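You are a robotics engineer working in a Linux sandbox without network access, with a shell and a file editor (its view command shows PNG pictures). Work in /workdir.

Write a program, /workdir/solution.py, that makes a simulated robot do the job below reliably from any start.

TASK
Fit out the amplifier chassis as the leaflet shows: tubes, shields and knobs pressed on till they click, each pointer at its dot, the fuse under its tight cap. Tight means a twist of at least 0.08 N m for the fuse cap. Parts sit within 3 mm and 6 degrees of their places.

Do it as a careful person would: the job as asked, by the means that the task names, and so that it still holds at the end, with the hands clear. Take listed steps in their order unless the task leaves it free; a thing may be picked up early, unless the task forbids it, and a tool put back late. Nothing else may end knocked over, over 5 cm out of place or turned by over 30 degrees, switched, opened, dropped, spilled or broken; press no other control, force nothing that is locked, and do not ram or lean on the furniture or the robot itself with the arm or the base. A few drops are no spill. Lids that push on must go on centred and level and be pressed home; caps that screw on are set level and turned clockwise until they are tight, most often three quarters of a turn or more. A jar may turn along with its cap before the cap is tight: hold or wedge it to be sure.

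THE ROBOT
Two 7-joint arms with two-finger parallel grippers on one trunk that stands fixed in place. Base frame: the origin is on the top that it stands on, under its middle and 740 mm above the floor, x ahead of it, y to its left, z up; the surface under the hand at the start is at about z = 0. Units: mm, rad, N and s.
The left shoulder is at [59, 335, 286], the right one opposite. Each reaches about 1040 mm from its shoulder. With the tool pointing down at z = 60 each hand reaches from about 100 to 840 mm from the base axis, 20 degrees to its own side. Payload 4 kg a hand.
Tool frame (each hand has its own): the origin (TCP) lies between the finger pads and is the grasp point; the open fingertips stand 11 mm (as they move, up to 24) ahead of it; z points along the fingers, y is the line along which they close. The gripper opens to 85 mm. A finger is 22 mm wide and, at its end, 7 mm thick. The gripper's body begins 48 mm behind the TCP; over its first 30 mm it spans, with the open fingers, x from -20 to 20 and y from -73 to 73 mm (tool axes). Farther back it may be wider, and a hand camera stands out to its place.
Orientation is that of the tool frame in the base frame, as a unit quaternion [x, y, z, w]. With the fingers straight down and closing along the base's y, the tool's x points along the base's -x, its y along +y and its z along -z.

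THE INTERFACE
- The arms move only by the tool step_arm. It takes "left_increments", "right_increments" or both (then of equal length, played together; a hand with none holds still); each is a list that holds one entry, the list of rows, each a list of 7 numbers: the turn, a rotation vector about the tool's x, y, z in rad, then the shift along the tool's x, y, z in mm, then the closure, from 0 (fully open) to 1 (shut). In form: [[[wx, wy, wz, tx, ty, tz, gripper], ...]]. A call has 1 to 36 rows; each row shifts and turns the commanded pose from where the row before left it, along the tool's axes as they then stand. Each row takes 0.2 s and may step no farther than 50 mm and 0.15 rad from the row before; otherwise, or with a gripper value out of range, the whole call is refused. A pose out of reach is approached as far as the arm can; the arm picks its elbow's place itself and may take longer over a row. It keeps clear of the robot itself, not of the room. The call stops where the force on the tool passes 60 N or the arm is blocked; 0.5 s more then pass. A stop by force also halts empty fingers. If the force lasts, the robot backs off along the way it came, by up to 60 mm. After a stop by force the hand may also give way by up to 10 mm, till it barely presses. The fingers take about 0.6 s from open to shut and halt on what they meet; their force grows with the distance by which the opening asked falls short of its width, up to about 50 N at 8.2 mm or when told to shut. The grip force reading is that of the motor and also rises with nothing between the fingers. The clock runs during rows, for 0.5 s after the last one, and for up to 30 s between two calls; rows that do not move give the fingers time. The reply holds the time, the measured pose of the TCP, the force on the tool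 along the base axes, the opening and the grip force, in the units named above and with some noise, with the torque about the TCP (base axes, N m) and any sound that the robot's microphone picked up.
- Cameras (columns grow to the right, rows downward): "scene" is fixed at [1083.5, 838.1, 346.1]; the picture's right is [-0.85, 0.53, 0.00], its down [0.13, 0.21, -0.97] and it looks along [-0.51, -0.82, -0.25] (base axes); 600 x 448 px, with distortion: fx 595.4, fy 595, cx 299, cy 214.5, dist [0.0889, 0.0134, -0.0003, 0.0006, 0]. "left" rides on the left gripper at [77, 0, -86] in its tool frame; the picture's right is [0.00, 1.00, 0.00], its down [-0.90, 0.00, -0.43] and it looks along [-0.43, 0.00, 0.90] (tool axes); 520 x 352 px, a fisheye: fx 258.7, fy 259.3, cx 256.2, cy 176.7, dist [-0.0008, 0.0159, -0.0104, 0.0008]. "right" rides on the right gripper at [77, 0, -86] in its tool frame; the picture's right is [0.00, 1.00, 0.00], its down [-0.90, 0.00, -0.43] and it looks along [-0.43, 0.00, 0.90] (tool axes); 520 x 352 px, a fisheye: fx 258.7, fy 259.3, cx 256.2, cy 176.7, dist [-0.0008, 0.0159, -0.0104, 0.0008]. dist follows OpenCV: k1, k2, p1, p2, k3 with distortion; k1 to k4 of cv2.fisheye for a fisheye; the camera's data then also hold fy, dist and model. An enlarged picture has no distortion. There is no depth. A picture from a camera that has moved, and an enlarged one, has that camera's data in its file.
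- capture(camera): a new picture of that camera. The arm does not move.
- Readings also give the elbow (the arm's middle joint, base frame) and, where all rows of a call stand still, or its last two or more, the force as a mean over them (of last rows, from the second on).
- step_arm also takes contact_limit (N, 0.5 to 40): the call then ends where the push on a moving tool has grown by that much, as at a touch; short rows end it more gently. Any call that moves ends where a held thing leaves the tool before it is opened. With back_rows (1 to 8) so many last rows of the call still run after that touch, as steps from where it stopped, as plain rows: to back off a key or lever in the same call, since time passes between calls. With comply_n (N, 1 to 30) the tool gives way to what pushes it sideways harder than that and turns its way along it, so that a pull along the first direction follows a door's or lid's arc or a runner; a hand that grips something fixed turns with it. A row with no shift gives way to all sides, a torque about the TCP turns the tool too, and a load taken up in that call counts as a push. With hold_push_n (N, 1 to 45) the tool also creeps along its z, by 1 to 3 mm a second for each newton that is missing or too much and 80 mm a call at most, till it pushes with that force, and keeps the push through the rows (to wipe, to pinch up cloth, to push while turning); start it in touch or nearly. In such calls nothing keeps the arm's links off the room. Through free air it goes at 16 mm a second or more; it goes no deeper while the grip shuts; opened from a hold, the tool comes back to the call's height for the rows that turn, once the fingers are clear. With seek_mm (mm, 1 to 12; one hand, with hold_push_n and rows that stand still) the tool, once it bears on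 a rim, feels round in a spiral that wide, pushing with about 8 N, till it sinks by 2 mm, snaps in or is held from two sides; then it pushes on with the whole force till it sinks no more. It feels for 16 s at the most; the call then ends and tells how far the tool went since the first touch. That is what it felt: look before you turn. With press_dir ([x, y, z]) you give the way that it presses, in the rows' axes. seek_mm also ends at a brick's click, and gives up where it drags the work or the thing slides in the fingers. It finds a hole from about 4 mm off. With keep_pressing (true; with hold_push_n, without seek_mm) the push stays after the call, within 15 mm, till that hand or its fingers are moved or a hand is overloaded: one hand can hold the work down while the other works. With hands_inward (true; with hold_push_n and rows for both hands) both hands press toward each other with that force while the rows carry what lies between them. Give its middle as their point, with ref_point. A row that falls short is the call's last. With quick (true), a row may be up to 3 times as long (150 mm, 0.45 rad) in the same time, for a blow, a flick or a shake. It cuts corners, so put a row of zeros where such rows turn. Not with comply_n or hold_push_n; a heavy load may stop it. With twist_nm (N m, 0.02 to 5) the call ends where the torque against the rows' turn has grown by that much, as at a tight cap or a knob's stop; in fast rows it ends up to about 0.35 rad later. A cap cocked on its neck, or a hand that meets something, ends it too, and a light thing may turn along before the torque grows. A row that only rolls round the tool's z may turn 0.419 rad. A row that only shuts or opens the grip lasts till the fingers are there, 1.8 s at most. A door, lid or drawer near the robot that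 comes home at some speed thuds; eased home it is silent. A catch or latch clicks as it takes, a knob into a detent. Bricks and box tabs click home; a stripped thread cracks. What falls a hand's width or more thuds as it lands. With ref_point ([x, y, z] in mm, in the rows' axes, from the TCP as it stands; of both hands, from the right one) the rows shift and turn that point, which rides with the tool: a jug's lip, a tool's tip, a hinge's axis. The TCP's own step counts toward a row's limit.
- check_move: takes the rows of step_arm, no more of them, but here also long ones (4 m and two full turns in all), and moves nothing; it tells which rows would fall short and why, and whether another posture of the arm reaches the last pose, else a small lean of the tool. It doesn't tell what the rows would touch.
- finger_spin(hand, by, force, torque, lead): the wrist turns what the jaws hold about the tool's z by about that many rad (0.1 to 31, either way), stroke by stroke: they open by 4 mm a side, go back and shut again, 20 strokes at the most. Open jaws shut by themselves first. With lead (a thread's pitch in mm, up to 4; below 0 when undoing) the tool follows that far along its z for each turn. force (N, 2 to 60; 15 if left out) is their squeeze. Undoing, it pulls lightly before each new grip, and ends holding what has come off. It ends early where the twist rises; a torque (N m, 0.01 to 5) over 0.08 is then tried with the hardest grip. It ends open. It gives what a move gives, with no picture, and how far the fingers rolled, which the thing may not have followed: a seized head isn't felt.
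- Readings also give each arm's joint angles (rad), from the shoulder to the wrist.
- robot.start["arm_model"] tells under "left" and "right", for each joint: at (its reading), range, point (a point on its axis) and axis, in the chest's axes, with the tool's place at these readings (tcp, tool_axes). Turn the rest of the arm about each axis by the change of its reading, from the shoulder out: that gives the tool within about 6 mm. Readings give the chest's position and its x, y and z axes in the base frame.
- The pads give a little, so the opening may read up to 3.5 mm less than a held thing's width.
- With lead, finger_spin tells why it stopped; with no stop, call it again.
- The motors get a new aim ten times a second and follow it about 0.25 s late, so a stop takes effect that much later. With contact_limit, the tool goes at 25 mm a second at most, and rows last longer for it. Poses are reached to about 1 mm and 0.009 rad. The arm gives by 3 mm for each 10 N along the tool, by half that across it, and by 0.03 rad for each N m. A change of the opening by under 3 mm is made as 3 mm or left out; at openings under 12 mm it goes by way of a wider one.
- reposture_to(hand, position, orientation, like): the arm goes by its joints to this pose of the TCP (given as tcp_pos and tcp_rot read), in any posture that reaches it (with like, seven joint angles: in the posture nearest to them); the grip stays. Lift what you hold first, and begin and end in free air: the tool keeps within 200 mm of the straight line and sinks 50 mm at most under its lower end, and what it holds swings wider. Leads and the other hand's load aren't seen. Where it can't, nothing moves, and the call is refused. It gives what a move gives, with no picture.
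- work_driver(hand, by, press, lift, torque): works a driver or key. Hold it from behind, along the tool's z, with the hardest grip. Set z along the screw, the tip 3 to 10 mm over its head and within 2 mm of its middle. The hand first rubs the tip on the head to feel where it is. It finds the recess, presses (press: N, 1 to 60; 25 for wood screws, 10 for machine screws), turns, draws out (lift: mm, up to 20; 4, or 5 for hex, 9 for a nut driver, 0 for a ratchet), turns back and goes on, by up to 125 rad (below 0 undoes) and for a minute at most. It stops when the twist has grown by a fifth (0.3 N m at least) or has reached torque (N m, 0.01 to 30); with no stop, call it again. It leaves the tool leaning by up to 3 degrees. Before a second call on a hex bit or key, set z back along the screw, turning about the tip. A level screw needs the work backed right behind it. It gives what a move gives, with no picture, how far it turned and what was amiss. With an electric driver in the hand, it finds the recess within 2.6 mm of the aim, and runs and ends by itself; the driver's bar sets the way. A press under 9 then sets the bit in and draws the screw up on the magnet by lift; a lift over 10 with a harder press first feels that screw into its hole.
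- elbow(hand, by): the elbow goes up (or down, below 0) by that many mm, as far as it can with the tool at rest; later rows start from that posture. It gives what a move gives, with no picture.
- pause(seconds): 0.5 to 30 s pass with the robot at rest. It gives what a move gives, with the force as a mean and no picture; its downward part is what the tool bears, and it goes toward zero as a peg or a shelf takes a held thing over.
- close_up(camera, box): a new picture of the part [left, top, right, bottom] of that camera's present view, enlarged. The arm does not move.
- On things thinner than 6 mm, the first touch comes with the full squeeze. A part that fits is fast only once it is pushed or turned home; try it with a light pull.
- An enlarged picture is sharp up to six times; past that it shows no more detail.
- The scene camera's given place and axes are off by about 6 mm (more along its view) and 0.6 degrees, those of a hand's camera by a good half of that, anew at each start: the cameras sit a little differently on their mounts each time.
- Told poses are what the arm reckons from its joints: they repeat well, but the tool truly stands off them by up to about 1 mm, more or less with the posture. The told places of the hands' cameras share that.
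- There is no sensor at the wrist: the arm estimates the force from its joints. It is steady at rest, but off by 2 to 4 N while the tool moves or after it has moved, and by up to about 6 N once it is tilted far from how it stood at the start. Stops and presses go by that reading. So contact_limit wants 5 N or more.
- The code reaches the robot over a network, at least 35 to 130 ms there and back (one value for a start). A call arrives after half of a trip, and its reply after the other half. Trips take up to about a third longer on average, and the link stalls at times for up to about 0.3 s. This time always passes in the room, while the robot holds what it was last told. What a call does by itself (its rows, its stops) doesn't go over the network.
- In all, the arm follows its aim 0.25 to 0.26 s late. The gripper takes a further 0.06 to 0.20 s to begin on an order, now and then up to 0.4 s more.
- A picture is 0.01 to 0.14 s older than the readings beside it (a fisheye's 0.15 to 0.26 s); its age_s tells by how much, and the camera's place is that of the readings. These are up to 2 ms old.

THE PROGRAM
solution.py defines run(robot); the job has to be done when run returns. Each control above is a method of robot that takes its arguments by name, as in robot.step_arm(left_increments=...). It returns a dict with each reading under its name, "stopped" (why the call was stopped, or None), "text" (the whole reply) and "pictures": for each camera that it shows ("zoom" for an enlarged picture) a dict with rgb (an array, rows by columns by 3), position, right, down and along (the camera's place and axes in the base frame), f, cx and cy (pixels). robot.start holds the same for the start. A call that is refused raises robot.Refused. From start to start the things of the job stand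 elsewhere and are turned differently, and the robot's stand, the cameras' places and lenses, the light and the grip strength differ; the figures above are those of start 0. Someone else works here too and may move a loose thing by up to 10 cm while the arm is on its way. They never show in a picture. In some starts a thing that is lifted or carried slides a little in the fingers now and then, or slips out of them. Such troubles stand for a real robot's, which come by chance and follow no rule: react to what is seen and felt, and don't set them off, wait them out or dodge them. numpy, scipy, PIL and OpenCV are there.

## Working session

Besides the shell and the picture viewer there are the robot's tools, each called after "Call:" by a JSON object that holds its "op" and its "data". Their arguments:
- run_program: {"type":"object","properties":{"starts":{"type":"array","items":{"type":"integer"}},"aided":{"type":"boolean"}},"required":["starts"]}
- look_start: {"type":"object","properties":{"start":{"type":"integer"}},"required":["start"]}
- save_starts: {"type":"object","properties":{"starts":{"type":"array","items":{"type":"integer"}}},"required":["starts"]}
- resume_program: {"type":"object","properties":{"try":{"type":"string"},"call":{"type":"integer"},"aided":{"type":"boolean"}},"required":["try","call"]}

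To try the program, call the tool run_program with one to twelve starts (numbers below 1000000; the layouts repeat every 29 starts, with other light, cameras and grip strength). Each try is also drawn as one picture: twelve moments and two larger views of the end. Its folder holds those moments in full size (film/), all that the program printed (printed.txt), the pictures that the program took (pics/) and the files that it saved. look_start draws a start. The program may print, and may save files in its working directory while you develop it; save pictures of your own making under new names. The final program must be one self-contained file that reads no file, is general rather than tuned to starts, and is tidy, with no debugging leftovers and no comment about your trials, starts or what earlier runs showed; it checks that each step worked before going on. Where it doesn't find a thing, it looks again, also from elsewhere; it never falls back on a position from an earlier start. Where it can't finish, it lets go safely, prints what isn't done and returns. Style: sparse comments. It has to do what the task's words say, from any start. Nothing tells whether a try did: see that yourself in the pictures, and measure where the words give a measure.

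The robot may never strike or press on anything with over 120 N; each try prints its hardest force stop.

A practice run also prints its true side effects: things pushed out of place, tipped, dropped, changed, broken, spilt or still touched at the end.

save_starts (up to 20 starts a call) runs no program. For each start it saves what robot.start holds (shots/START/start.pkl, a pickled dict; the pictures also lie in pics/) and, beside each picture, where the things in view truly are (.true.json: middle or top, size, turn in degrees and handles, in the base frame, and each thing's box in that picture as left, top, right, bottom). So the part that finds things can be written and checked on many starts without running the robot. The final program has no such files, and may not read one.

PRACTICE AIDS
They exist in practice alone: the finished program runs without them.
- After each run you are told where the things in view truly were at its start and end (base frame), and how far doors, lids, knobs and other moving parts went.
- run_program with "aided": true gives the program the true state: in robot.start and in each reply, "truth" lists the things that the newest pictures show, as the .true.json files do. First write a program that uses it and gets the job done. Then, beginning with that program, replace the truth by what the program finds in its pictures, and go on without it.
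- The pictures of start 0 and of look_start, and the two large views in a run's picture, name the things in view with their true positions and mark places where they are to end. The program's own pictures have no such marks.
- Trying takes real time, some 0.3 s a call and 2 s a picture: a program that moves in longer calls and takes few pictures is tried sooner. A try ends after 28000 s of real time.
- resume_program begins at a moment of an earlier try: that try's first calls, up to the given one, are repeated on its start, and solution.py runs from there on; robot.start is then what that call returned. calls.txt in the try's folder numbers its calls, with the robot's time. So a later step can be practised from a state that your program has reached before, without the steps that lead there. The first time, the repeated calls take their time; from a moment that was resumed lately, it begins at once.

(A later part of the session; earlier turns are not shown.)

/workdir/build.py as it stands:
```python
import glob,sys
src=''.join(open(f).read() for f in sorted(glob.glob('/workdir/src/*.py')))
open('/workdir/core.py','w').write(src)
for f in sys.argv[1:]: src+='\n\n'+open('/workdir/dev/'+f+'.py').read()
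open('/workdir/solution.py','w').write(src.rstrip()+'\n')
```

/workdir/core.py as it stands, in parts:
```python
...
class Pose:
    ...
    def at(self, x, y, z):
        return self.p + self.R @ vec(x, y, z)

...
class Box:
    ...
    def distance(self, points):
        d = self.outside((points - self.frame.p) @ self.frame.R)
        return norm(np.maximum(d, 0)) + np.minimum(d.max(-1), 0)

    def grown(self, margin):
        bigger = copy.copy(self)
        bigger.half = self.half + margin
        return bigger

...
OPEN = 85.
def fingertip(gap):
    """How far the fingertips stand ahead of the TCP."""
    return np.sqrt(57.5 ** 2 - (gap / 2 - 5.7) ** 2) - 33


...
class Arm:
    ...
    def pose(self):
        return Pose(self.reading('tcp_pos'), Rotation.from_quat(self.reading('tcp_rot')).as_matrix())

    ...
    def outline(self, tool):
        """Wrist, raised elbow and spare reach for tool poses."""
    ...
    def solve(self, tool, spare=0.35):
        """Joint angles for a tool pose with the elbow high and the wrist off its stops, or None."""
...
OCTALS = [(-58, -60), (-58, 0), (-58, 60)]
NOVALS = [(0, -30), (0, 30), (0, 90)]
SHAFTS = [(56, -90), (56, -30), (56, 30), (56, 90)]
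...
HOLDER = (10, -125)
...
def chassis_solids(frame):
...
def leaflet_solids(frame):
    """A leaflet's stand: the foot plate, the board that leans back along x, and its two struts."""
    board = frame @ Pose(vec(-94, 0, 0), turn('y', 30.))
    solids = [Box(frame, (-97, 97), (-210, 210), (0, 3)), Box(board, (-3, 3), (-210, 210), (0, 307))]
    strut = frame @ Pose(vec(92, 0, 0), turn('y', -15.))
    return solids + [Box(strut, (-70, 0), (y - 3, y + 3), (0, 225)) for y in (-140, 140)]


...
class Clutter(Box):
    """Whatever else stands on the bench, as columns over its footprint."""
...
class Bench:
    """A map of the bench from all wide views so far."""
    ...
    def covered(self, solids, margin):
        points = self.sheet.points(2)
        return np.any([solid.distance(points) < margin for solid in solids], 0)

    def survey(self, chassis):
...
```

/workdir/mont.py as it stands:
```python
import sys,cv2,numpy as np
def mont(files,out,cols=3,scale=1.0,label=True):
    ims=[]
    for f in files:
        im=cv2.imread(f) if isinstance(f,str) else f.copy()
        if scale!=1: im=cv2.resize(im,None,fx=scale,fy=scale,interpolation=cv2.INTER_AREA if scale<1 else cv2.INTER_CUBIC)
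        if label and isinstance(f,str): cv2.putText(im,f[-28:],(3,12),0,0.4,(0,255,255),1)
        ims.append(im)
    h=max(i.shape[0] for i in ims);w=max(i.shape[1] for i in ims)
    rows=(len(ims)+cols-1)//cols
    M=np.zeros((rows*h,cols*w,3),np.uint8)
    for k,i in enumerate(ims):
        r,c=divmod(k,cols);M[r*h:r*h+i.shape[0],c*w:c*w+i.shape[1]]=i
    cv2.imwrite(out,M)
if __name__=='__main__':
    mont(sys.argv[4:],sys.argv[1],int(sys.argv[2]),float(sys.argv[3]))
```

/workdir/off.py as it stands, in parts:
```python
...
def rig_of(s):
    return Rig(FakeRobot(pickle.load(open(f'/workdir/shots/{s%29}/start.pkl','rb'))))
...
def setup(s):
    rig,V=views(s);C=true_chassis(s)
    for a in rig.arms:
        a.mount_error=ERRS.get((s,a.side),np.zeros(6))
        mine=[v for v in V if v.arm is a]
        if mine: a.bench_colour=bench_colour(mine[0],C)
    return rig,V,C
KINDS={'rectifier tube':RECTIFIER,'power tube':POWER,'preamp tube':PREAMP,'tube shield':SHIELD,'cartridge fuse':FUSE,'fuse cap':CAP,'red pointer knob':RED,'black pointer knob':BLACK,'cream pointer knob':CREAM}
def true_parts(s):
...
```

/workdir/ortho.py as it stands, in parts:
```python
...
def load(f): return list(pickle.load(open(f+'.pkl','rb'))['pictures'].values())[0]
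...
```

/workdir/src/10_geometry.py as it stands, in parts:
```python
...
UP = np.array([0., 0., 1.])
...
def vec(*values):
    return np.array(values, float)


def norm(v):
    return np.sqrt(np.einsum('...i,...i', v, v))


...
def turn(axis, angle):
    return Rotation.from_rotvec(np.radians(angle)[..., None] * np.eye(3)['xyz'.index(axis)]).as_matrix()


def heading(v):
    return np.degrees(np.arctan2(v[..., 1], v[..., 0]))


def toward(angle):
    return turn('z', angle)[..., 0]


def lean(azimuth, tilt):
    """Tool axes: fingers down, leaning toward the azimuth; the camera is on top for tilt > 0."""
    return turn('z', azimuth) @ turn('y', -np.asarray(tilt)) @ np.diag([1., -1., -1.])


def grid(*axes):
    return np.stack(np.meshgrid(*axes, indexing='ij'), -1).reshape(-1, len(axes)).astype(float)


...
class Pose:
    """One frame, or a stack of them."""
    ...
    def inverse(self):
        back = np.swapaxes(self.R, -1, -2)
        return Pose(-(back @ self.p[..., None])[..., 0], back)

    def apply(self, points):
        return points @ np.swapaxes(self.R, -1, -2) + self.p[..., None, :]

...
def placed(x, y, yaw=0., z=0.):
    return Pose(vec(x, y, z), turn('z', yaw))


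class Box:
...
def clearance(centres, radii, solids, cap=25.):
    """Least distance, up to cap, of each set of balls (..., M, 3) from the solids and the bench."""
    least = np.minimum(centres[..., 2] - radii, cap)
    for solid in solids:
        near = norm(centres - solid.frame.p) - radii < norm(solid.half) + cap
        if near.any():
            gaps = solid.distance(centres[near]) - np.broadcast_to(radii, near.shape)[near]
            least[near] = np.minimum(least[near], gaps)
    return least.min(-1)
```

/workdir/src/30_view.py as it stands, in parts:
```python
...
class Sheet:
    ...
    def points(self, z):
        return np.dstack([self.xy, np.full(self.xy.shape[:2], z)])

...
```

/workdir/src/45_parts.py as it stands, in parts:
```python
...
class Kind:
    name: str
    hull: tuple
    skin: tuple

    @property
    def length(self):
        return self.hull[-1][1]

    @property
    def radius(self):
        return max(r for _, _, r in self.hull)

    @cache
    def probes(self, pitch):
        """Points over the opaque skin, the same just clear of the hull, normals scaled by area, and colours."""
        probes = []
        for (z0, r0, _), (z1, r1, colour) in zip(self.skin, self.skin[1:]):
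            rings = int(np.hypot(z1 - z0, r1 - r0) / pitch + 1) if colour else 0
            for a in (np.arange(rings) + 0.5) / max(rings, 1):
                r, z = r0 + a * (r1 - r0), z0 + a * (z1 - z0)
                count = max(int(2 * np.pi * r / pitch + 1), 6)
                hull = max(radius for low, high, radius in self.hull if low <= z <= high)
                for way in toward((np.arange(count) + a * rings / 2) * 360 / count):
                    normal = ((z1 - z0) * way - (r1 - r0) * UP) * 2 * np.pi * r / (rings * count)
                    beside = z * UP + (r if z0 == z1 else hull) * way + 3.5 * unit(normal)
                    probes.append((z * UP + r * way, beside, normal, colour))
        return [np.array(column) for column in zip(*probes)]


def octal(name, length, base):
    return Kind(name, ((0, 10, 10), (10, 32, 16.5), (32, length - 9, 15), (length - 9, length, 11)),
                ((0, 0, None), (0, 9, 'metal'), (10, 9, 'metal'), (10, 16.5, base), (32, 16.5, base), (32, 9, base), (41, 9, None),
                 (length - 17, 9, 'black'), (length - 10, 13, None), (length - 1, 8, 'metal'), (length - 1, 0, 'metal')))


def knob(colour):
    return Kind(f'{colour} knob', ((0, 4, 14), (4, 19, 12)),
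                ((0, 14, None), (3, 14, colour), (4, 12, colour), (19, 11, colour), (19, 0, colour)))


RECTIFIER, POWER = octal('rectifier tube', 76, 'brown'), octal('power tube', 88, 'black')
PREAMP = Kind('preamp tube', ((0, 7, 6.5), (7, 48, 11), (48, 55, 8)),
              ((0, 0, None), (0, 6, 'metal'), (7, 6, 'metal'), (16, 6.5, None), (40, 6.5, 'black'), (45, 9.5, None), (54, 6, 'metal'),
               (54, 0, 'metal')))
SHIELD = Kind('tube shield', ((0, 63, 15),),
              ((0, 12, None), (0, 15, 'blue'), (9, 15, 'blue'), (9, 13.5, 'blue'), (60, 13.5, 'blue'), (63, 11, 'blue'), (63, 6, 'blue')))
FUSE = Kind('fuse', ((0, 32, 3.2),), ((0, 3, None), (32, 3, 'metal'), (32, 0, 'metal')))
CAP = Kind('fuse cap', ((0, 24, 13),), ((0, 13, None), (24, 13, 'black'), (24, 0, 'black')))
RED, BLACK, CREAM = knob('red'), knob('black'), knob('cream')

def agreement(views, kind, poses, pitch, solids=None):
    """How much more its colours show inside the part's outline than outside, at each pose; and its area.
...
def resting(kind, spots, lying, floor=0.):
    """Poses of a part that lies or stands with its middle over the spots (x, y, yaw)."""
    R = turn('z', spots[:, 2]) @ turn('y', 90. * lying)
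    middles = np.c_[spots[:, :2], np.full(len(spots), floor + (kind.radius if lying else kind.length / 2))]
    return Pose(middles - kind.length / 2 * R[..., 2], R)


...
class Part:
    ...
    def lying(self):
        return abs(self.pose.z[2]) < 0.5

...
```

View /workdir/v/m.png

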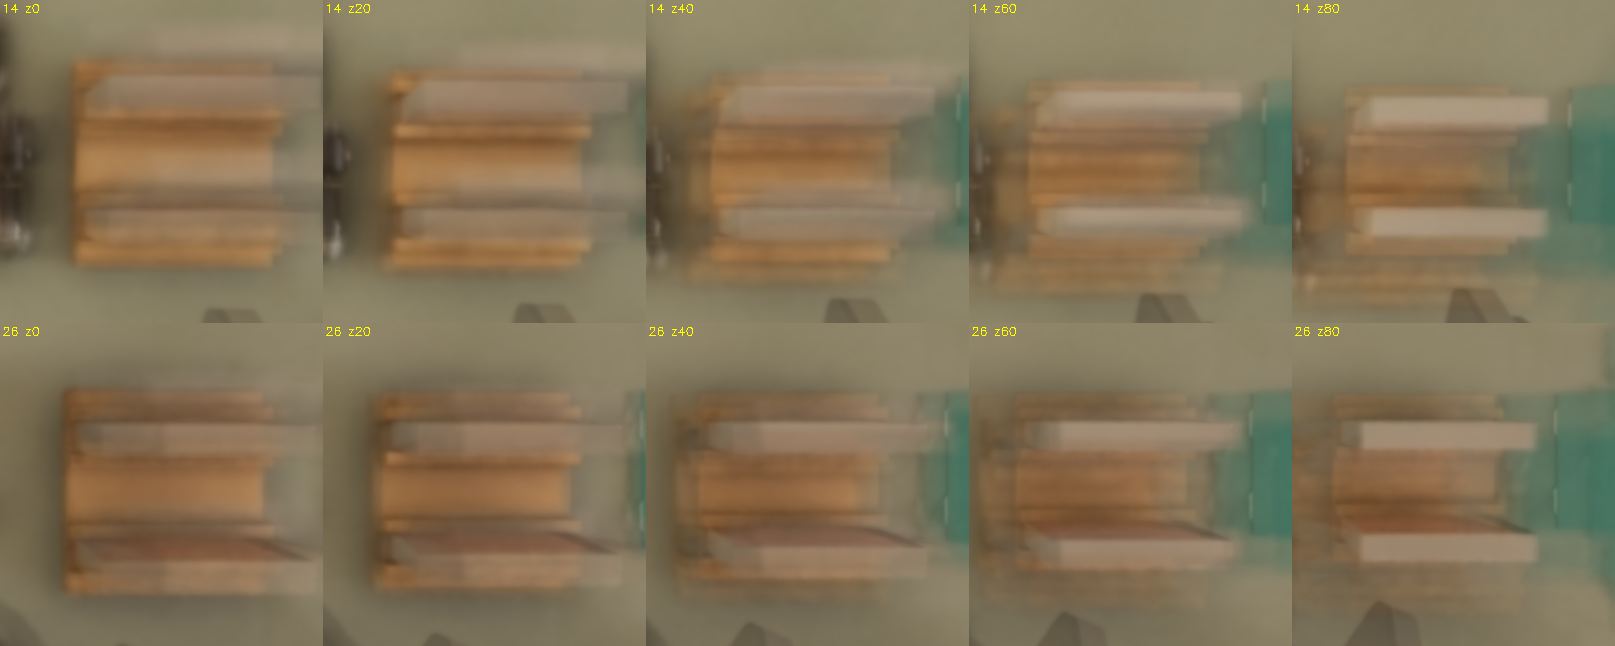

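```bash
cd /workdir
python3 - <<'E'
p='/workdir/src/10_geometry.py';s=open(p).read()
s=s.replace('''    """Least distance, up to cap, of each set of balls (..., M, 3) from the solids and the bench."""
    least = np.minimum(centres[..., 2] - radii, cap)
    for solid in solids:
        near = norm(centres - solid.frame.p) - radii < norm(solid.half) + cap
''','''    """Least distance, up to cap, of each set of balls (..., M, 3) from the solids; the bench may be nearer."""
    height = centres[..., 2] - radii
    least = np.minimum(np.minimum(4 * (height - 1.5), height + 7), cap)
    for solid in solids:
        near = norm(centres - solid.frame.p) - radii < norm(solid.half) + cap
''')
open(p,'w').write(s)
p='/workdir/src/45_parts.py';s=open(p).read()
s=s.replace('''    hull: tuple
    skin: tuple
''','''    hull: tuple
    skin: tuple
    waist: tuple
''')
s=s.replace("(length - 1, 0, 'metal')))","(length - 1, 0, 'metal')),\n                (35, length - 9, 30))")
s=s.replace("(19, 0, colour)))","(19, 0, colour)),\n                (6, 19, 23))")
s=s.replace("(54, 0, 'metal')))","(54, 0, 'metal')), (8, 48, 22))")
s=s.replace("(63, 6, 'blue')))","(63, 6, 'blue')),\n              (0, 62, 30))")
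s=s.replace("(32, 0, 'metal')))","(32, 0, 'metal')), (0, 32, 6))")
s=s.replace("(24, 0, 'black')))","(24, 0, 'black')), (0, 24, 26))")
s=s.replace("RED, BLACK, CREAM = knob('red'), knob('black'), knob('cream')","KNOBS = RED, BLACK, CREAM = knob('red'), knob('black'), knob('cream')")
open(p,'w').write(s)
E
cat > src/60_plan.py <<'E'
# ---------------------------------------------------------------- planning grasps

LIFT = 55.


@dataclass
class Holds:
    """Ways to hold a part: tool poses in its frame, their costs, and the openings before and after shutting."""
    tool: Pose
    cost: np.ndarray
    opening: float
    width: float

    def __getitem__(self, index):
        return replace(self, tool=self.tool[index], cost=self.cost[index])

    def best(self, extra, count):
        order = np.argsort(self.cost + extra)[:count]
        return replace(self, cost=self.cost + extra)[order[np.isfinite((self.cost + extra)[order])]]


def side_holds(kind, lying, firm=True):
    """Holds across the part's axis; firm ones bear the push into a socket."""
    low, high, width = kind.waist
    tip, stations = fingertip(width), np.arange(-12, kind.length + 24, 3 if kind.length < 40 else 4)
    if lying:
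        side, roll, tilt, station, shy = grid((0, 1), (0,) if firm else (0, -13, 13, -26, 26),
                                              range(30, 76, 5) if firm else range(45, 136, 15), stations, (0, 3, 6, 9, 12)).T
        reach = tip * np.sin(np.radians(tilt)) + 11 * np.abs(np.cos(np.radians(tilt)))
        tool = Pose(station[:, None] * UP - (reach - kind.radius + 3.5 + shy)[:, None] * toward(roll),
                    lean(roll + 180 * side, tilt * (1 - 2 * side)))
        cost = np.abs(roll) / 6 + np.abs(tilt - (42 if firm else 90)) / 12
    else:
        azimuths = np.arange(22.5, 360, 45) if kind in KNOBS else np.arange(0, 360, 15)
        azimuth, tilt, station = grid(azimuths, (0, -10, 10, -20, 20, -30, 30, -40, 40, -50, 50), stations).T
        tool, cost = Pose(station[:, None] * UP, lean(azimuth, tilt)), np.abs(tilt) / 12
    heights = np.arange(0.5, kind.length)
    x, _, z = np.moveaxis(tool.inverse().apply(heights[:, None] * UP), -1, 0)
    on_pad = (np.abs(x) < 10) & (z < tip - 1) & (z > tip - 36)
    contact = (on_pad & (heights > (low if firm else kind.hull[0][1] * (kind.length > 40 and len(kind.hull) > 1))) & (heights < high)).sum(1)
    good = (contact >= 7) & ~((np.abs(x) < 21) & (z < -19)).any(1)
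    if firm:
        good &= ~(on_pad & (heights < low)).any(1)
    middle = (on_pad * heights).sum(1) / np.maximum(on_pad.sum(1), 1)
    cost = cost + 60 / np.maximum(contact, 1) + np.abs(middle - kind.length / 2) / (20 if firm else 8)
    return Holds(tool, cost, 2 * kind.radius + 8, width)[good]


def end_holds(kind):
    """Holds of a lying part by its two ends."""
    side, roll, aside, shy = grid((-1, 1), range(-40, 41, 10), (0, -3, 3, -6, 6), (0, 2, 4)).T
    R = turn('z', roll) @ lean(0 * side, 90 + 0 * side) @ turn('z', 90 * side)
    depth = fingertip(kind.length) - kind.radius + 3.5 + shy
    tool = Pose(kind.length / 2 * UP - depth[:, None] * R[..., 2] + aside[:, None] * R[..., 0], R)
    return Holds(tool, 9 + np.abs(roll) / 15 + np.abs(aside) / 3 + shy / 2, min(kind.length + 12, OPEN), kind.length)


def strain(arm, tools, holds, solids, rise=LIFT):
    """Cost of coming straight down to each tool pose and gripping there; infinite where that cannot be done."""
    cost = np.full(len(tools.p), np.inf)
    slack = np.minimum(arm.outline(tools)[2], arm.outline(tools + rise * UP)[2])
    room, live = np.full(len(cost), 12.), np.flatnonzero(slack > 2)
    for gap, height in ((holds.width, 0), (holds.opening, 0), *((holds.opening, h) for h in (rise, rise / 2, rise / 5))):
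        if len(live):
            room[live] = np.minimum(room[live], arm.room(tools[live] + height * UP, gap, solids))
            live = live[room[live] > 1.5]
    cost[live] = 16 / room[live] + 40 / np.minimum(slack[live] + 8, 80) + 1.5 * (1 - tools.R[live, :, 0] @ toward(arm.azimuth(tools.p[0]))) / 2
    return cost


@dataclass
class Plan:
    """Which arm takes a part with which hold, and the pose that the part is taken to."""
    arm: Arm
    hold: Holds
    goal: Pose
    cost: float
    seats: bool


def solvable(arm, tool, rise=LIFT):
    low, high = arm.solve(tool), arm.solve(tool + rise * UP)
    return low is not None and high is not None and np.abs(low - high).max() < 0.6


def first_solvable(arm, part, holds, goals, costs, rise, seats):
    """The cheapest pairing of hold and goal (costs[hold, goal]) for which the arm has postures."""
    can_pick = cache(lambda i: solvable(arm, part.pose @ holds.tool[i]))
    tried = 0
    for i, j in zip(*np.unravel_index(np.argsort(costs, None), costs.shape)):
        if not np.isfinite(costs[i, j]) or tried > 40:
            break
        if can_pick(i):
            tried += 1
            if solvable(arm, goals[i, j] @ holds.tool[i], rise):
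                return Plan(arm, holds[i], goals[i, j], costs[i, j], seats)
    return None


def pair_costs(arm, holds, goals, solids, rise):
    tools = goals @ holds.tool[:, None]
    flat = Pose(tools.p.reshape(-1, 3), tools.R.reshape(-1, 3, 3))
    return holds.cost[:, None] + strain(arm, flat, holds, solids, rise).reshape(tools.p.shape[:2])


def seat_poses(kind, seat, count):
    yaws = np.zeros((count, 1)) + (0 if kind in KNOBS else np.arange(0, 360, 15))
    return seat @ Pose(np.zeros(yaws.shape + (3,)), turn('z', yaws))


def varied(holds, count):
    """The cheapest holds, leaving out those that differ only by a turn about the part's axis."""
    keys = np.c_[holds.tool.R[:, 2], holds.tool.p[:, 2], norm(holds.tool.p[:, :2])].round(1) + 0.
    return holds[np.sort(np.unique(keys, axis=0, return_index=True)[1])[:count]]


def plan_direct(arm, part, seat, solids):
    holds = side_holds(part.kind, part.lying)
    holds = holds.best(strain(arm, part.pose @ holds.tool, holds, solids), None)
    if not len(holds.cost):
        return None
    if part.kind not in KNOBS:
        twins = holds
        holds = varied(holds[[i for i in range(len(holds.cost))]], 150)
    rise = rise_over(part.kind)
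    goals = seat_poses(part.kind, seat, len(holds.cost))
    return first_solvable(arm, part, holds, goals, pair_costs(arm, holds, goals, solids, rise), rise, True)


def rise_over(kind):
    return 68. if kind is SHIELD else 40.
E
cat > t13.py <<'E'
from off import *
import sys,time
res={**pickle.load(open('v/candsa.pkl','rb')),**pickle.load(open('v/candsb.pkl','rb'))}
K={k.name:k for k in KINDS.values()}
W={}
for s,r in sorted(res.items()):
    rig,V,C=setup(s);rack=r['rack']
    cs=[Part(K[n],p,sc,a) for n,p,sc,a in r['cands']];parts=[]
    for k,c,lying,t in true_parts(s):
        if lying:
            near=[x for x in cs if norm(x.middle-c)<9 and x.kind is k and x.lying]
            yaw=t['yaw'] if k is SHIELD else heading(max(near,key=lambda x:x.score).pose.z) if near else 0
            if not near and k is not SHIELD: print('no yaw',s,k.name)
            parts.append((k.name,resting(k,vec((*c[:2],yaw)),True)[0]))
        else: parts.append((k.name,placed(*c[:2],t['yaw']+90,max(0,round(c[2]-k.length/2)))))
    B=Bench(C);B.views=[v for v in V if v.lens.get('model')=='fisheye'];B.survey(C)
    P=B.sheet.points(2)
    known=chassis_solids(C)[:1]+[Box(rack,(-80,80),(-85,85),(0,20))]+[leaflet_solids(f)[0] for f in r['leaflets']]+[x for n,p in parts for x in Part(K[n],p).solids]
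    m=ndimage.binary_opening(B.top&B.seen&~B.bare&~B.covered(known,5),iterations=3)
    W[s]=dict(C=C,rack=rack,leaflets=r['leaflets'],parts=parts,clutter=m,free=B.bare&ndimage.binary_erosion(B.top,iterations=1),sheet=B.sheet)
    if len(parts)!=15: print(s,len(parts))
pickle.dump(W,open('v/worlds.pkl','wb'))
mont([np.dstack([w['clutter']*255,w['free']*90,w['free']*0]).astype(np.uint8)[::-1,::-1] for w in W.values()],'v/m.png',5)
E
python3 build.py && python3 t13.py
```

```text
no yaw 6 preamp tube
```

View /workdir/v/m.png

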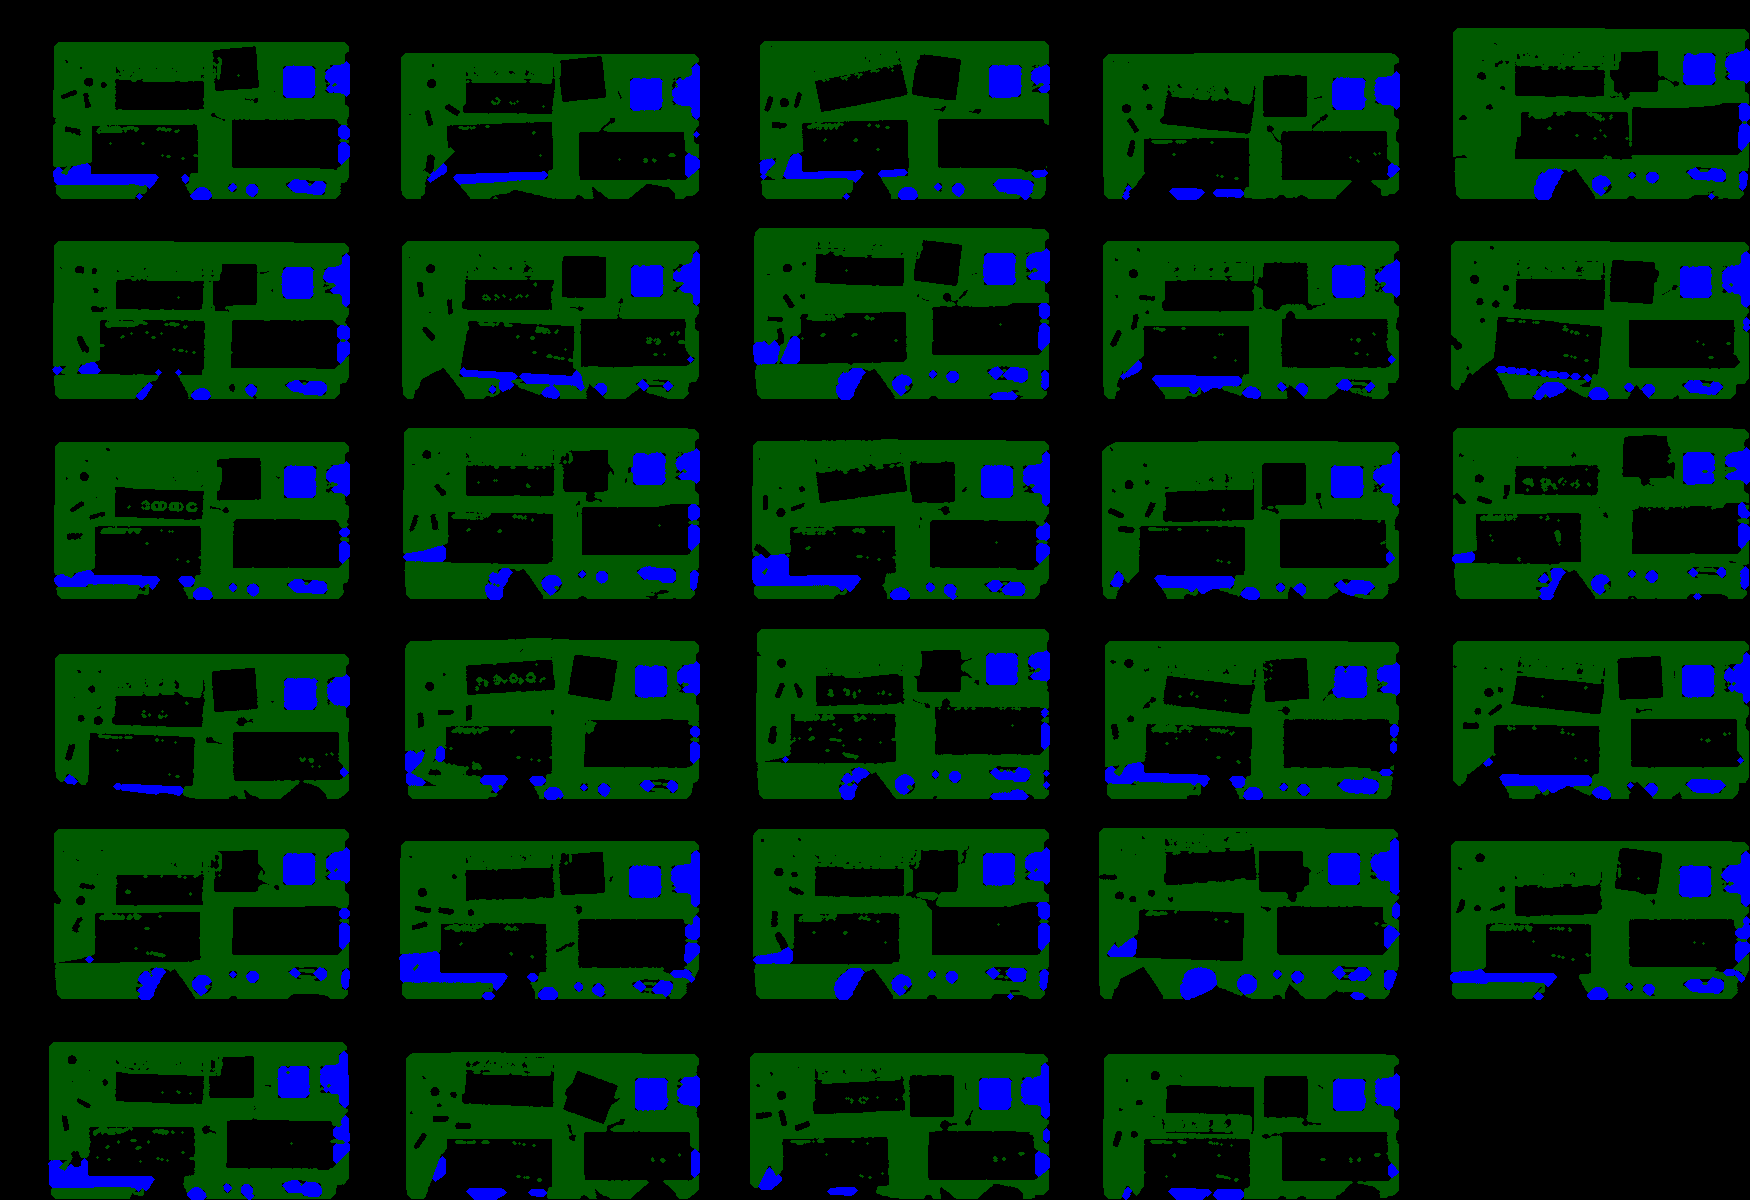

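```bash
cd /workdir && cat > src/60_plan.py <<'E'
# ---------------------------------------------------------------- planning grasps

LIFT = 50.


@dataclass
class Holds:
    """Ways to hold a part: tool poses in its frame, their costs, and the openings before and after shutting."""
    tool: Pose
    cost: np.ndarray
    opening: float
    width: float

    def __getitem__(self, index):
        return replace(self, tool=self.tool[index], cost=self.cost[index])

    def ranked(self, extra):
        """The holds that are possible at these extra costs, cheapest first."""
        cost = self.cost + extra
        return replace(self, cost=cost)[np.argsort(cost)[:np.isfinite(cost).sum()]]

    def distinct(self):
        """The first of each set of holds that differ only by a turn about the part's axis."""
        keys = np.c_[self.tool.R[:, 2], self.tool.p[:, 2], norm(self.tool.p[:, :2])].round(1) + 0.
        return self[np.sort(np.unique(keys, axis=0, return_index=True)[1])]


@dataclass
class Plan:
    """Which arm takes a part with which hold, and where to: its seat, or a handier place on the bench."""
    arm: Arm
    part: Part
    hold: Holds
    goal: Pose
    cost: float
    seats: bool


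@cache
def side_holds(kind, lying, firm):
    """Holds across the part's axis; firm ones bear the push into a socket."""
    low, high, width = kind.waist
    tip, stations = fingertip(width), np.arange(-12, kind.length + 24, 2 if kind.length < 40 else 4)
    if lying:
        side, roll, tilt, station, shy = grid((0, 1), (0,) if firm else (0, -13, 13, -26, 26),
                                              range(30, 76, 5) if firm else range(45, 136, 15), stations, (0, 3, 6, 9)).T
        corner = tip * np.sin(np.radians(tilt)) + 11 * np.abs(np.cos(np.radians(tilt)))
        tool = Pose(station[:, None] * UP - (corner - kind.radius + 3.5 + shy)[:, None] * toward(roll),
                    lean(roll + 180 * side, tilt * (1 - 2 * side)))
        cost = np.abs(roll) / 6 + np.abs(tilt - (42 if firm else 90)) / 12
    else:
        azimuths = np.arange(22.5, 360, 45) if kind in KNOBS else np.arange(0, 360, 15)
        azimuth, tilt, station = grid(azimuths, range(-50, 51, 10), stations).T
        tool, cost = Pose(station[:, None] * UP, lean(azimuth, tilt)), np.abs(tilt) / 12
    heights = np.arange(0.5, kind.length)
    x, _, z = np.moveaxis(tool.inverse().apply(heights[:, None] * UP), -1, 0)
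    on_pad = (np.abs(x) < 10) & (z < tip - 1) & (z > tip - 36)
    contact = (on_pad & (heights > (low if firm else min(low, 10))) & (heights < high)).sum(1)
    good = (contact >= 7) & ~((np.abs(x) < 21) & (z < -19)).any(1) & ~(firm & on_pad & (heights < low)).any(1)
    middle = (on_pad * heights).sum(1) / np.maximum(on_pad.sum(1), 1)
    cost = cost + 60 / np.maximum(contact, 1) + np.abs(middle - kind.length / 2) / (20 if firm else 8)
    return Holds(tool, cost, 2 * kind.radius + 8, width)[good]


def end_holds(kind):
    """Holds of a lying part by its two ends."""
    side, roll, aside, shy = grid((-1, 1), range(-40, 41, 10), (0, -3, 3, -6, 6), (0, 2, 4)).T
    R = lean(roll, 90.) @ turn('z', 90 * side)
    depth = fingertip(kind.length) - kind.radius + 3.5 + shy
    tool = Pose(kind.length / 2 * UP - depth[:, None] * R[..., 2] + aside[:, None] * R[..., 0], R)
    return Holds(tool, 10 + np.abs(roll) / 15 + np.abs(aside) / 3 + shy / 2, min(kind.length + 12, OPEN), kind.length)


def rise_over(kind):
    """How far over its seat a part is clear of what it goes onto."""
    return 68. if kind is SHIELD else 36.


def strain(arm, tools, holds, solids, rise=LIFT):
    """Cost of coming straight down to each tool pose and gripping there; infinite where that cannot be done."""
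    shape, tools = tools.p.shape[:-1], Pose(tools.p.reshape(-1, 3), tools.R.reshape(-1, 3, 3))
    slack = np.minimum(arm.outline(tools)[2], arm.outline(tools + rise * UP)[2])
    outward = (tools.R[..., 0] * toward(arm.azimuth(tools.p))).sum(-1) + tools.R[:, 2, 0]
    room, live = np.full(len(slack), 12.), np.flatnonzero(slack > 2)
    for gap, height in ((holds.opening, 0), (holds.width, 0), *((holds.opening, rise / n) for n in (1, 2, 5))):
        for some in np.array_split(live, len(live) // 500 + 1):
            room[some] = np.minimum(room[some], arm.room(tools[some] + height * UP, gap, solids))
        live = live[room[live] > 1.5]
    cost = np.full(len(slack), np.inf)
    cost[live] = 16 / room[live] + 60 / np.minimum(slack[live] + 8, 80) + 0.4 * (1 - outward[live].clip(None, 1)) ** 2
    return cost.reshape(shape)


def solvable(arm, tool, rise=LIFT):
    low = arm.solve(tool)
    high = None if low is None else arm.solve(tool + rise * UP)
    return high is not None and np.abs(low - high).max() < 0.7


def pairings(arm, part, holds, goals, extra, solids, seats):
    """Plans for the holds and goals for which the arm has postures, cheapest first."""
    rise = rise_over(part.kind) if seats else LIFT
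    costs = holds.cost[:, None] + extra + strain(arm, goals @ holds.tool[:, None], holds, solids, rise)
    can_pick, misses = cache(lambda i: solvable(arm, part.pose @ holds.tool[i])), 0
    for i, j in zip(*np.unravel_index(np.argsort(costs, None)[:np.isfinite(costs).sum()], costs.shape)):
        if can_pick(i):
            if solvable(arm, goals[j] @ holds.tool[i], rise):
                yield Plan(arm, part, holds[i], goals[j], costs[i, j], seats)
            elif (misses := misses + 1) > 40:
                return


def seatings(kind, seat):
    yaws = np.arange(0, 1 if kind in KNOBS else 360, 10.)
    return seat @ Pose(np.zeros((len(yaws), 3)), turn('z', yaws))


def cheapest(plans):
    return min((plan for plan in plans if plan), key=lambda plan: plan.cost, default=None)


def plan_seating(arm, part, seat, solids):
    holds = side_holds(part.kind, part.lying, True)
    holds = holds.ranked(strain(arm, part.pose @ holds.tool, holds, solids))
    holds = holds if part.kind in KNOBS else holds.distinct()
    return next(pairings(arm, part, holds[:200], seatings(part.kind, seat), 0, solids, True), None)


def prospects(arm, kind, lying, places, seat, solids):
    """What it would cost the arm to seat a part from each of these places."""
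    holds = side_holds(kind, lying, True)
    holds = holds if lying or kind in KNOBS else holds.distinct()
    holds = holds.ranked(strain(arm, seatings(kind, seat) @ holds.tool[:, None], holds, solids, rise_over(kind)).min(1))
    holds = holds[np.sort(np.unique(holds.tool.R[:, 2].round(1) + 0., axis=0, return_index=True)[1])[:5]]
    return (holds.cost[:, None] + strain(arm, places @ holds.tool[:, None], holds, solids)).min(0, initial=np.inf)


def plan_shift(arms, part, seat, solids, spots):
    """Lays a part at one of the free spots, so that it can be seated from there."""
    kind, lying = part.kind, part.lying and part.kind not in KNOBS
    places = resting(kind, np.array([(*spot, yaw) for spot in spots for yaw in range(0, 360, 20)]), lying)
    later = np.min([prospects(arm, kind, lying, places, seat, solids) for arm in arms], 0)
    later += norm(places.p - part.pose.p) / 400
    order = np.argsort(later)[:min(np.isfinite(later).sum(), 120)]
    families = [side_holds(kind, part.lying, False)] + [end_holds(kind)] * bool(part.lying and 40 < kind.length < 78)
    plans = []
    for arm, holds in itertools.product(arms, families):
        holds = holds.ranked(strain(arm, part.pose @ holds.tool, holds, solids))
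        holds = holds[np.sort(np.unique(holds.tool.R.round(1) + 0., axis=0, return_index=True)[1])[:12]]
        options = pairings(arm, part, holds, places[order], later[order], solids, False)
        plans.append(next((plan for plan in itertools.islice(options, 8)
                           if any(plan_seating(other, Part(kind, plan.goal), seat, solids) for other in arms)), None))
    return cheapest(plans)
E
python3 - <<'E'
p='/workdir/src/45_parts.py';s=open(p).read()
s=s.replace("return abs(self.pose.z[2]) < 0.5","return bool(abs(self.pose.z[2]) < 0.5)")
open(p,'w').write(s)
E
python3 build.py; cat > t14.py <<'E'
from off import *
import sys,time
W=pickle.load(open('v/worlds.pkl','rb'));K={k.name:k for k in KINDS.values()}
JOBS=[(RECTIFIER,OCTALS[0],57),(POWER,OCTALS[1],57),(POWER,OCTALS[2],57)]+[(PREAMP,p,58) for p in NOVALS]+[(SHIELD,p,57) for p in NOVALS]+[(FUSE,HOLDER,63),(CAP,HOLDER,69)]+[(k,p,58) for k,p in zip((RED,BLACK,BLACK,CREAM),SHAFTS)]
for s in map(int,sys.argv[1:]):
    w=W[s];rig=rig_of(s);C=w['C'];sh=w['sheet'];t0=time.time()
    fixed=chassis_solids(C)+[Box(w['rack'],(-80,80),(-85,85),(0,20))]+[x.grown(4*(i>0)) for f in w['leaflets'] for i,x in enumerate(leaflet_solids(f))]+[Clutter(sh,w['clutter']&(sh.xy[...,1]<C.p[1]-400))]
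    parts=[Part(K[n],p) for n,p in w['parts']];done=[];out=[]
    edge=ndimage.binary_erosion(ndimage.binary_fill_holes(ndimage.binary_closing(w['free'],iterations=6)),iterations=12)
    for kind,xy,z in JOBS:
        seat=C@placed(*xy,180,z);t=time.time()
        sol=lambda p:fixed+[x for o in parts+done if o is not p for x in o.solids]
        mine=[p for p in parts if p.kind is kind]
        plan=cheapest(plan_seating(a,p,seat,sol(p)) for p in mine for a in rig.arms);txt=''
        if not plan or plan.cost>22:
            P=sh.points(10)[::7,::7][(edge&(sh.xy[...,0]>380))[::7,::7]]
            alt=cheapest(plan_shift(rig.arms,p,seat,sol(p),P[np.min([x.distance(P) for x in sol(p)],0)>kind.length/2+8][:,:2]) for p in mine if p.lying or p.pose.p[2]<3)
            if alt and (not plan or alt.cost<plan.cost+8):
                txt=f"[{alt.arm.side[0]}{'E' if alt.hold.width>50 else 'S'}{alt.cost:.0f}]"
                alt.part.pose=alt.goal
                plan=cheapest(plan_seating(a,alt.part,seat,sol(alt.part)) for a in rig.arms)
        if not plan:
            out.append(f'NONE-{kind.name[:4]}{[p.middle[:2].round().tolist() for p in mine]}');p=mine[0]
        else:
            p=plan.part;al=np.degrees(np.arcsin(plan.hold.tool.R[2,0]))
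            out.append(f"{txt}{plan.arm.side[0]}{kind.name[:2]}{'_' if p.lying else ''}{al:.0f}/{plan.cost:.0f}")
        parts.remove(p);done.append(Part(kind,seat))
    print(s,*out,f'{time.time()-t0:.0f}s',flush=True)
E
export OMP_NUM_THREADS=1 OPENBLAS_NUM_THREADS=1; (timeout 500 python3 t14.py 0 4 8 > v/a.txt 2>&1 & timeout 500 python3 t14.py 14 22 23 > v/b.txt 2>&1; wait); cat v/a.txt v/b.txt
```

```text
0 rre0/7 rpo_-45/9 [rS20]rpo_40/11 rpr10/8 rpr10/8 [rE32]rpr_-35/16 ltu_45/12 ltu_-45/13 [lS20]ltu_45/13 rfu10/14 lfu20/12 lre20/12 lbl10/12 lbl10/11 lcr10/11 40s
4 rre10/8 [rS21]lpo_45/8 [rS27]lpo_50/9 rpr20/9 rpr20/10 [rE41]lpr_-30/18 ltu10/10 ltu10/10 [lS22]ltu_40/14 rfu20/14 lfu20/13 lre20/12 lbl10/15 lbl20/17 [lS21]lcr10/11 58s
8 [lS25]lre_-45/9 [lS17]lpo_55/9 [lS31]lpo_-45/10 lpr0/8 lpr_-40/20 NONE-prea[[663.0, 218.0]] ltu_-45/13 [lS21]ltu_-35/13 [lS21]ltu_-35/13 lfu10/14 lfu30/16 lre20/12 lbl10/11 [lS26]lbl0/10 lcr0/10 69s
14 rre_75/19 [lS17]rpo_45/9 [rS32]lpo_-40/9 rpr20/9 rpr20/10 NONE-prea[[782.0, -370.0]] rtu_-60/20 [lS23]ltu_-35/21 [lS30]ltu_-45/14 rfu20/15 lfu20/12 lre20/12 [lS25]lbl10/14 [lS24]lbl10/12 lcr10/14 82s
22 rre_50/16 [rS25]rpo_-40/9 [lS28]lpo_40/9 rpr20/9 rpr20/10 NONE-prea[[738.0, -136.0]] ltu_50/15 ltu_60/16 [lS20]ltu_40/14 rfu20/14 lfu20/13 lre20/12 lbl10/14 [lS24]lbl10/12 lcr10/11 54s
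23 [lE26]lre_45/9 lpo_60/10 NONE-powe[[685.0, 10.0]] lpr10/8 lpr10/8 [lS31]lpr_-30/18 ltu10/10 ltu10/10 [lS25]ltu_-45/14 lfu20/14 lfu30/16 lre20/12 lbl20/18 [lS31]lbl10/14 lcr20/17 36s
```

```bash
cd /workdir && cat > t15.py <<'E'
from off import *
import sys,time
W=pickle.load(open('v/worlds.pkl','rb'));K={k.name:k for k in KINDS.values()}
for s,xy in ((8,(663,218)),(22,(738,-136)),(14,(782,-370)),(23,(685,10))):
    w=W[s];rig=rig_of(s);C=w['C'];sh=w['sheet']
    parts=[Part(K[n],p) for n,p in w['parts']];p=min(parts,key=lambda p:norm(p.middle[:2]-xy))
    named=[('ch%d'%i,x) for i,x in enumerate(chassis_solids(C))]+[('rack',Box(w['rack'],(-80,80),(-85,85),(0,20)))]+[('leaf',x) for f in w['leaflets'] for x in leaflet_solids(f)]+[('clutter',Clutter(sh,w['clutter']&(sh.xy[...,1]<C.p[1]-400)))]+[(o.kind.name,x) for o in parts if o.kind in(FUSE,PREAMP) and o is not p and not o.lying and 0 for x in o.solids]
    sol=[x for _,x in named]
    print(s,p.kind.name,'in rack frame',w['rack'].inverse().at(*p.middle),heading(p.pose.z)-w['rack'].yaw,'in chassis',C.inverse().at(*p.middle))
    for a in rig.arms:
      for H in [side_holds(p.kind,True,False)]+[end_holds(p.kind)]*(p.kind is PREAMP):
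        T=p.pose@H.tool;sl=a.outline(T)[2];ok=np.flatnonzero(sl>2)
        if not len(ok): print('  ',a.side,'unreachable',sl.max());continue
        r=np.minimum(a.room(T[ok],H.opening,sol),a.room(T[ok],H.width,sol));i=ok[r.argmax()]
        print('  ',a.side,H.width,r.max().round(1),sl[i].round(),T[i].z,H.tool[i].p,[(n,round(float(a.room(T[i],H.opening,[x])),1)) for n,x in named if a.room(T[i],H.opening,[x])<r.max()+1.5],a.room(T[i],H.opening,[]).round(1))
E
python3 t15.py
```

```text
8 preamp tube in rack frame [  2.34 103.19  11.  ] 8.936494932522342 in chassis [  18.8 -201.    11. ]
   left 22 -7.9 188.0 [ 0.26  0.04 -0.97] [-21.78   0.    24.  ] [('ch0', -7.8)] 13.8
   left 55 0.9 67.0 [-0.05  0.34 -0.94] [-16.73  -2.9   27.5 ] [('ch0', 1.9), ('rack', 0.9)] 14.6
   right 22 -8.5 5.0 [ 0.22  0.26 -0.94] [-18.29  -4.22  40.  ] [('ch0', -8.3), ('ch1', -7.1), ('ch2', -7.1), ('ch3', -7.1), ('ch4', -7.1), ('ch5', -7.1), ('ch6', -7.1), ('ch7', -7.1), ('ch8', -7.1), ('ch9', -7.1), ('ch10', -7.1), ('ch11', -7.1), ('ch12', -7.1), ('ch13', -7.1), ('ch14', -7.1), ('ch15', -7.1), ('rack', -8.5), ('leaf', -7.1), ('leaf', -7.1), ('leaf', -7.1), ('leaf', -7.1), ('leaf', -7.1), ('leaf', -7.1), ('leaf', -7.1), ('leaf', -7.1), ('clutter', -7.1)] -7.1
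   right 55 -9.6 4.0 [-0.1   0.63 -0.77] [-10.87 -13.04  27.5 ] [('leaf', -9.6)] 1.3
22 preamp tube in rack frame [27.56 99.77 11.  ] -5.911125052256482 in chassis [  36.8 -206.    11. ]
   left 22 -11.0 7.0 [ 0.52  0.14 -0.84] [-21.44  -4.95  12.  ] [('rack', -11.0), ('leaf', -10.9)] 5.9
   left unreachable -20.174506008048752
   right 22 -7.4 24.0 [ 0.  0. -1.] [-22.76   0.    20.  ] [('ch0', -7.4), ('rack', -7.2)] 16.2
   right 55 3.9 36.0 [ 0.02  0.17 -0.98] [-15.53   3.35  27.5 ] [('ch0', 4.4), ('rack', 3.9)] 14.2
14 preamp tube in rack frame [ 17.22 -97.61  11.  ] -1.1147498372760438 in chassis [  80.8 -440.    11. ]
   left unreachable -33.95154077759821
   left unreachable -154.947023721964
   right 22 -9.1 144.0 [ 0.5  -0.03 -0.87] [-22.01   0.    40.  ] [('rack', -9.1), ('clutter', -8.5)] 14.1
   right unreachable 0.45956645674925767
23 power tube in rack frame [ -25.22 -103.58   16.5 ] -2.9230053360872477 in chassis [ -89.57 -386.91   16.5 ]
   left 30 -3.0 54.0 [ 0.27  0.2  -0.94] [-21.22  -4.9   48.  ] [] 15.0
   right 30 -1.2 110.0 [ 0.02  0.44 -0.9 ] [-17.74  -8.65   8.  ] [('clutter', -1.2)] 3.5
```

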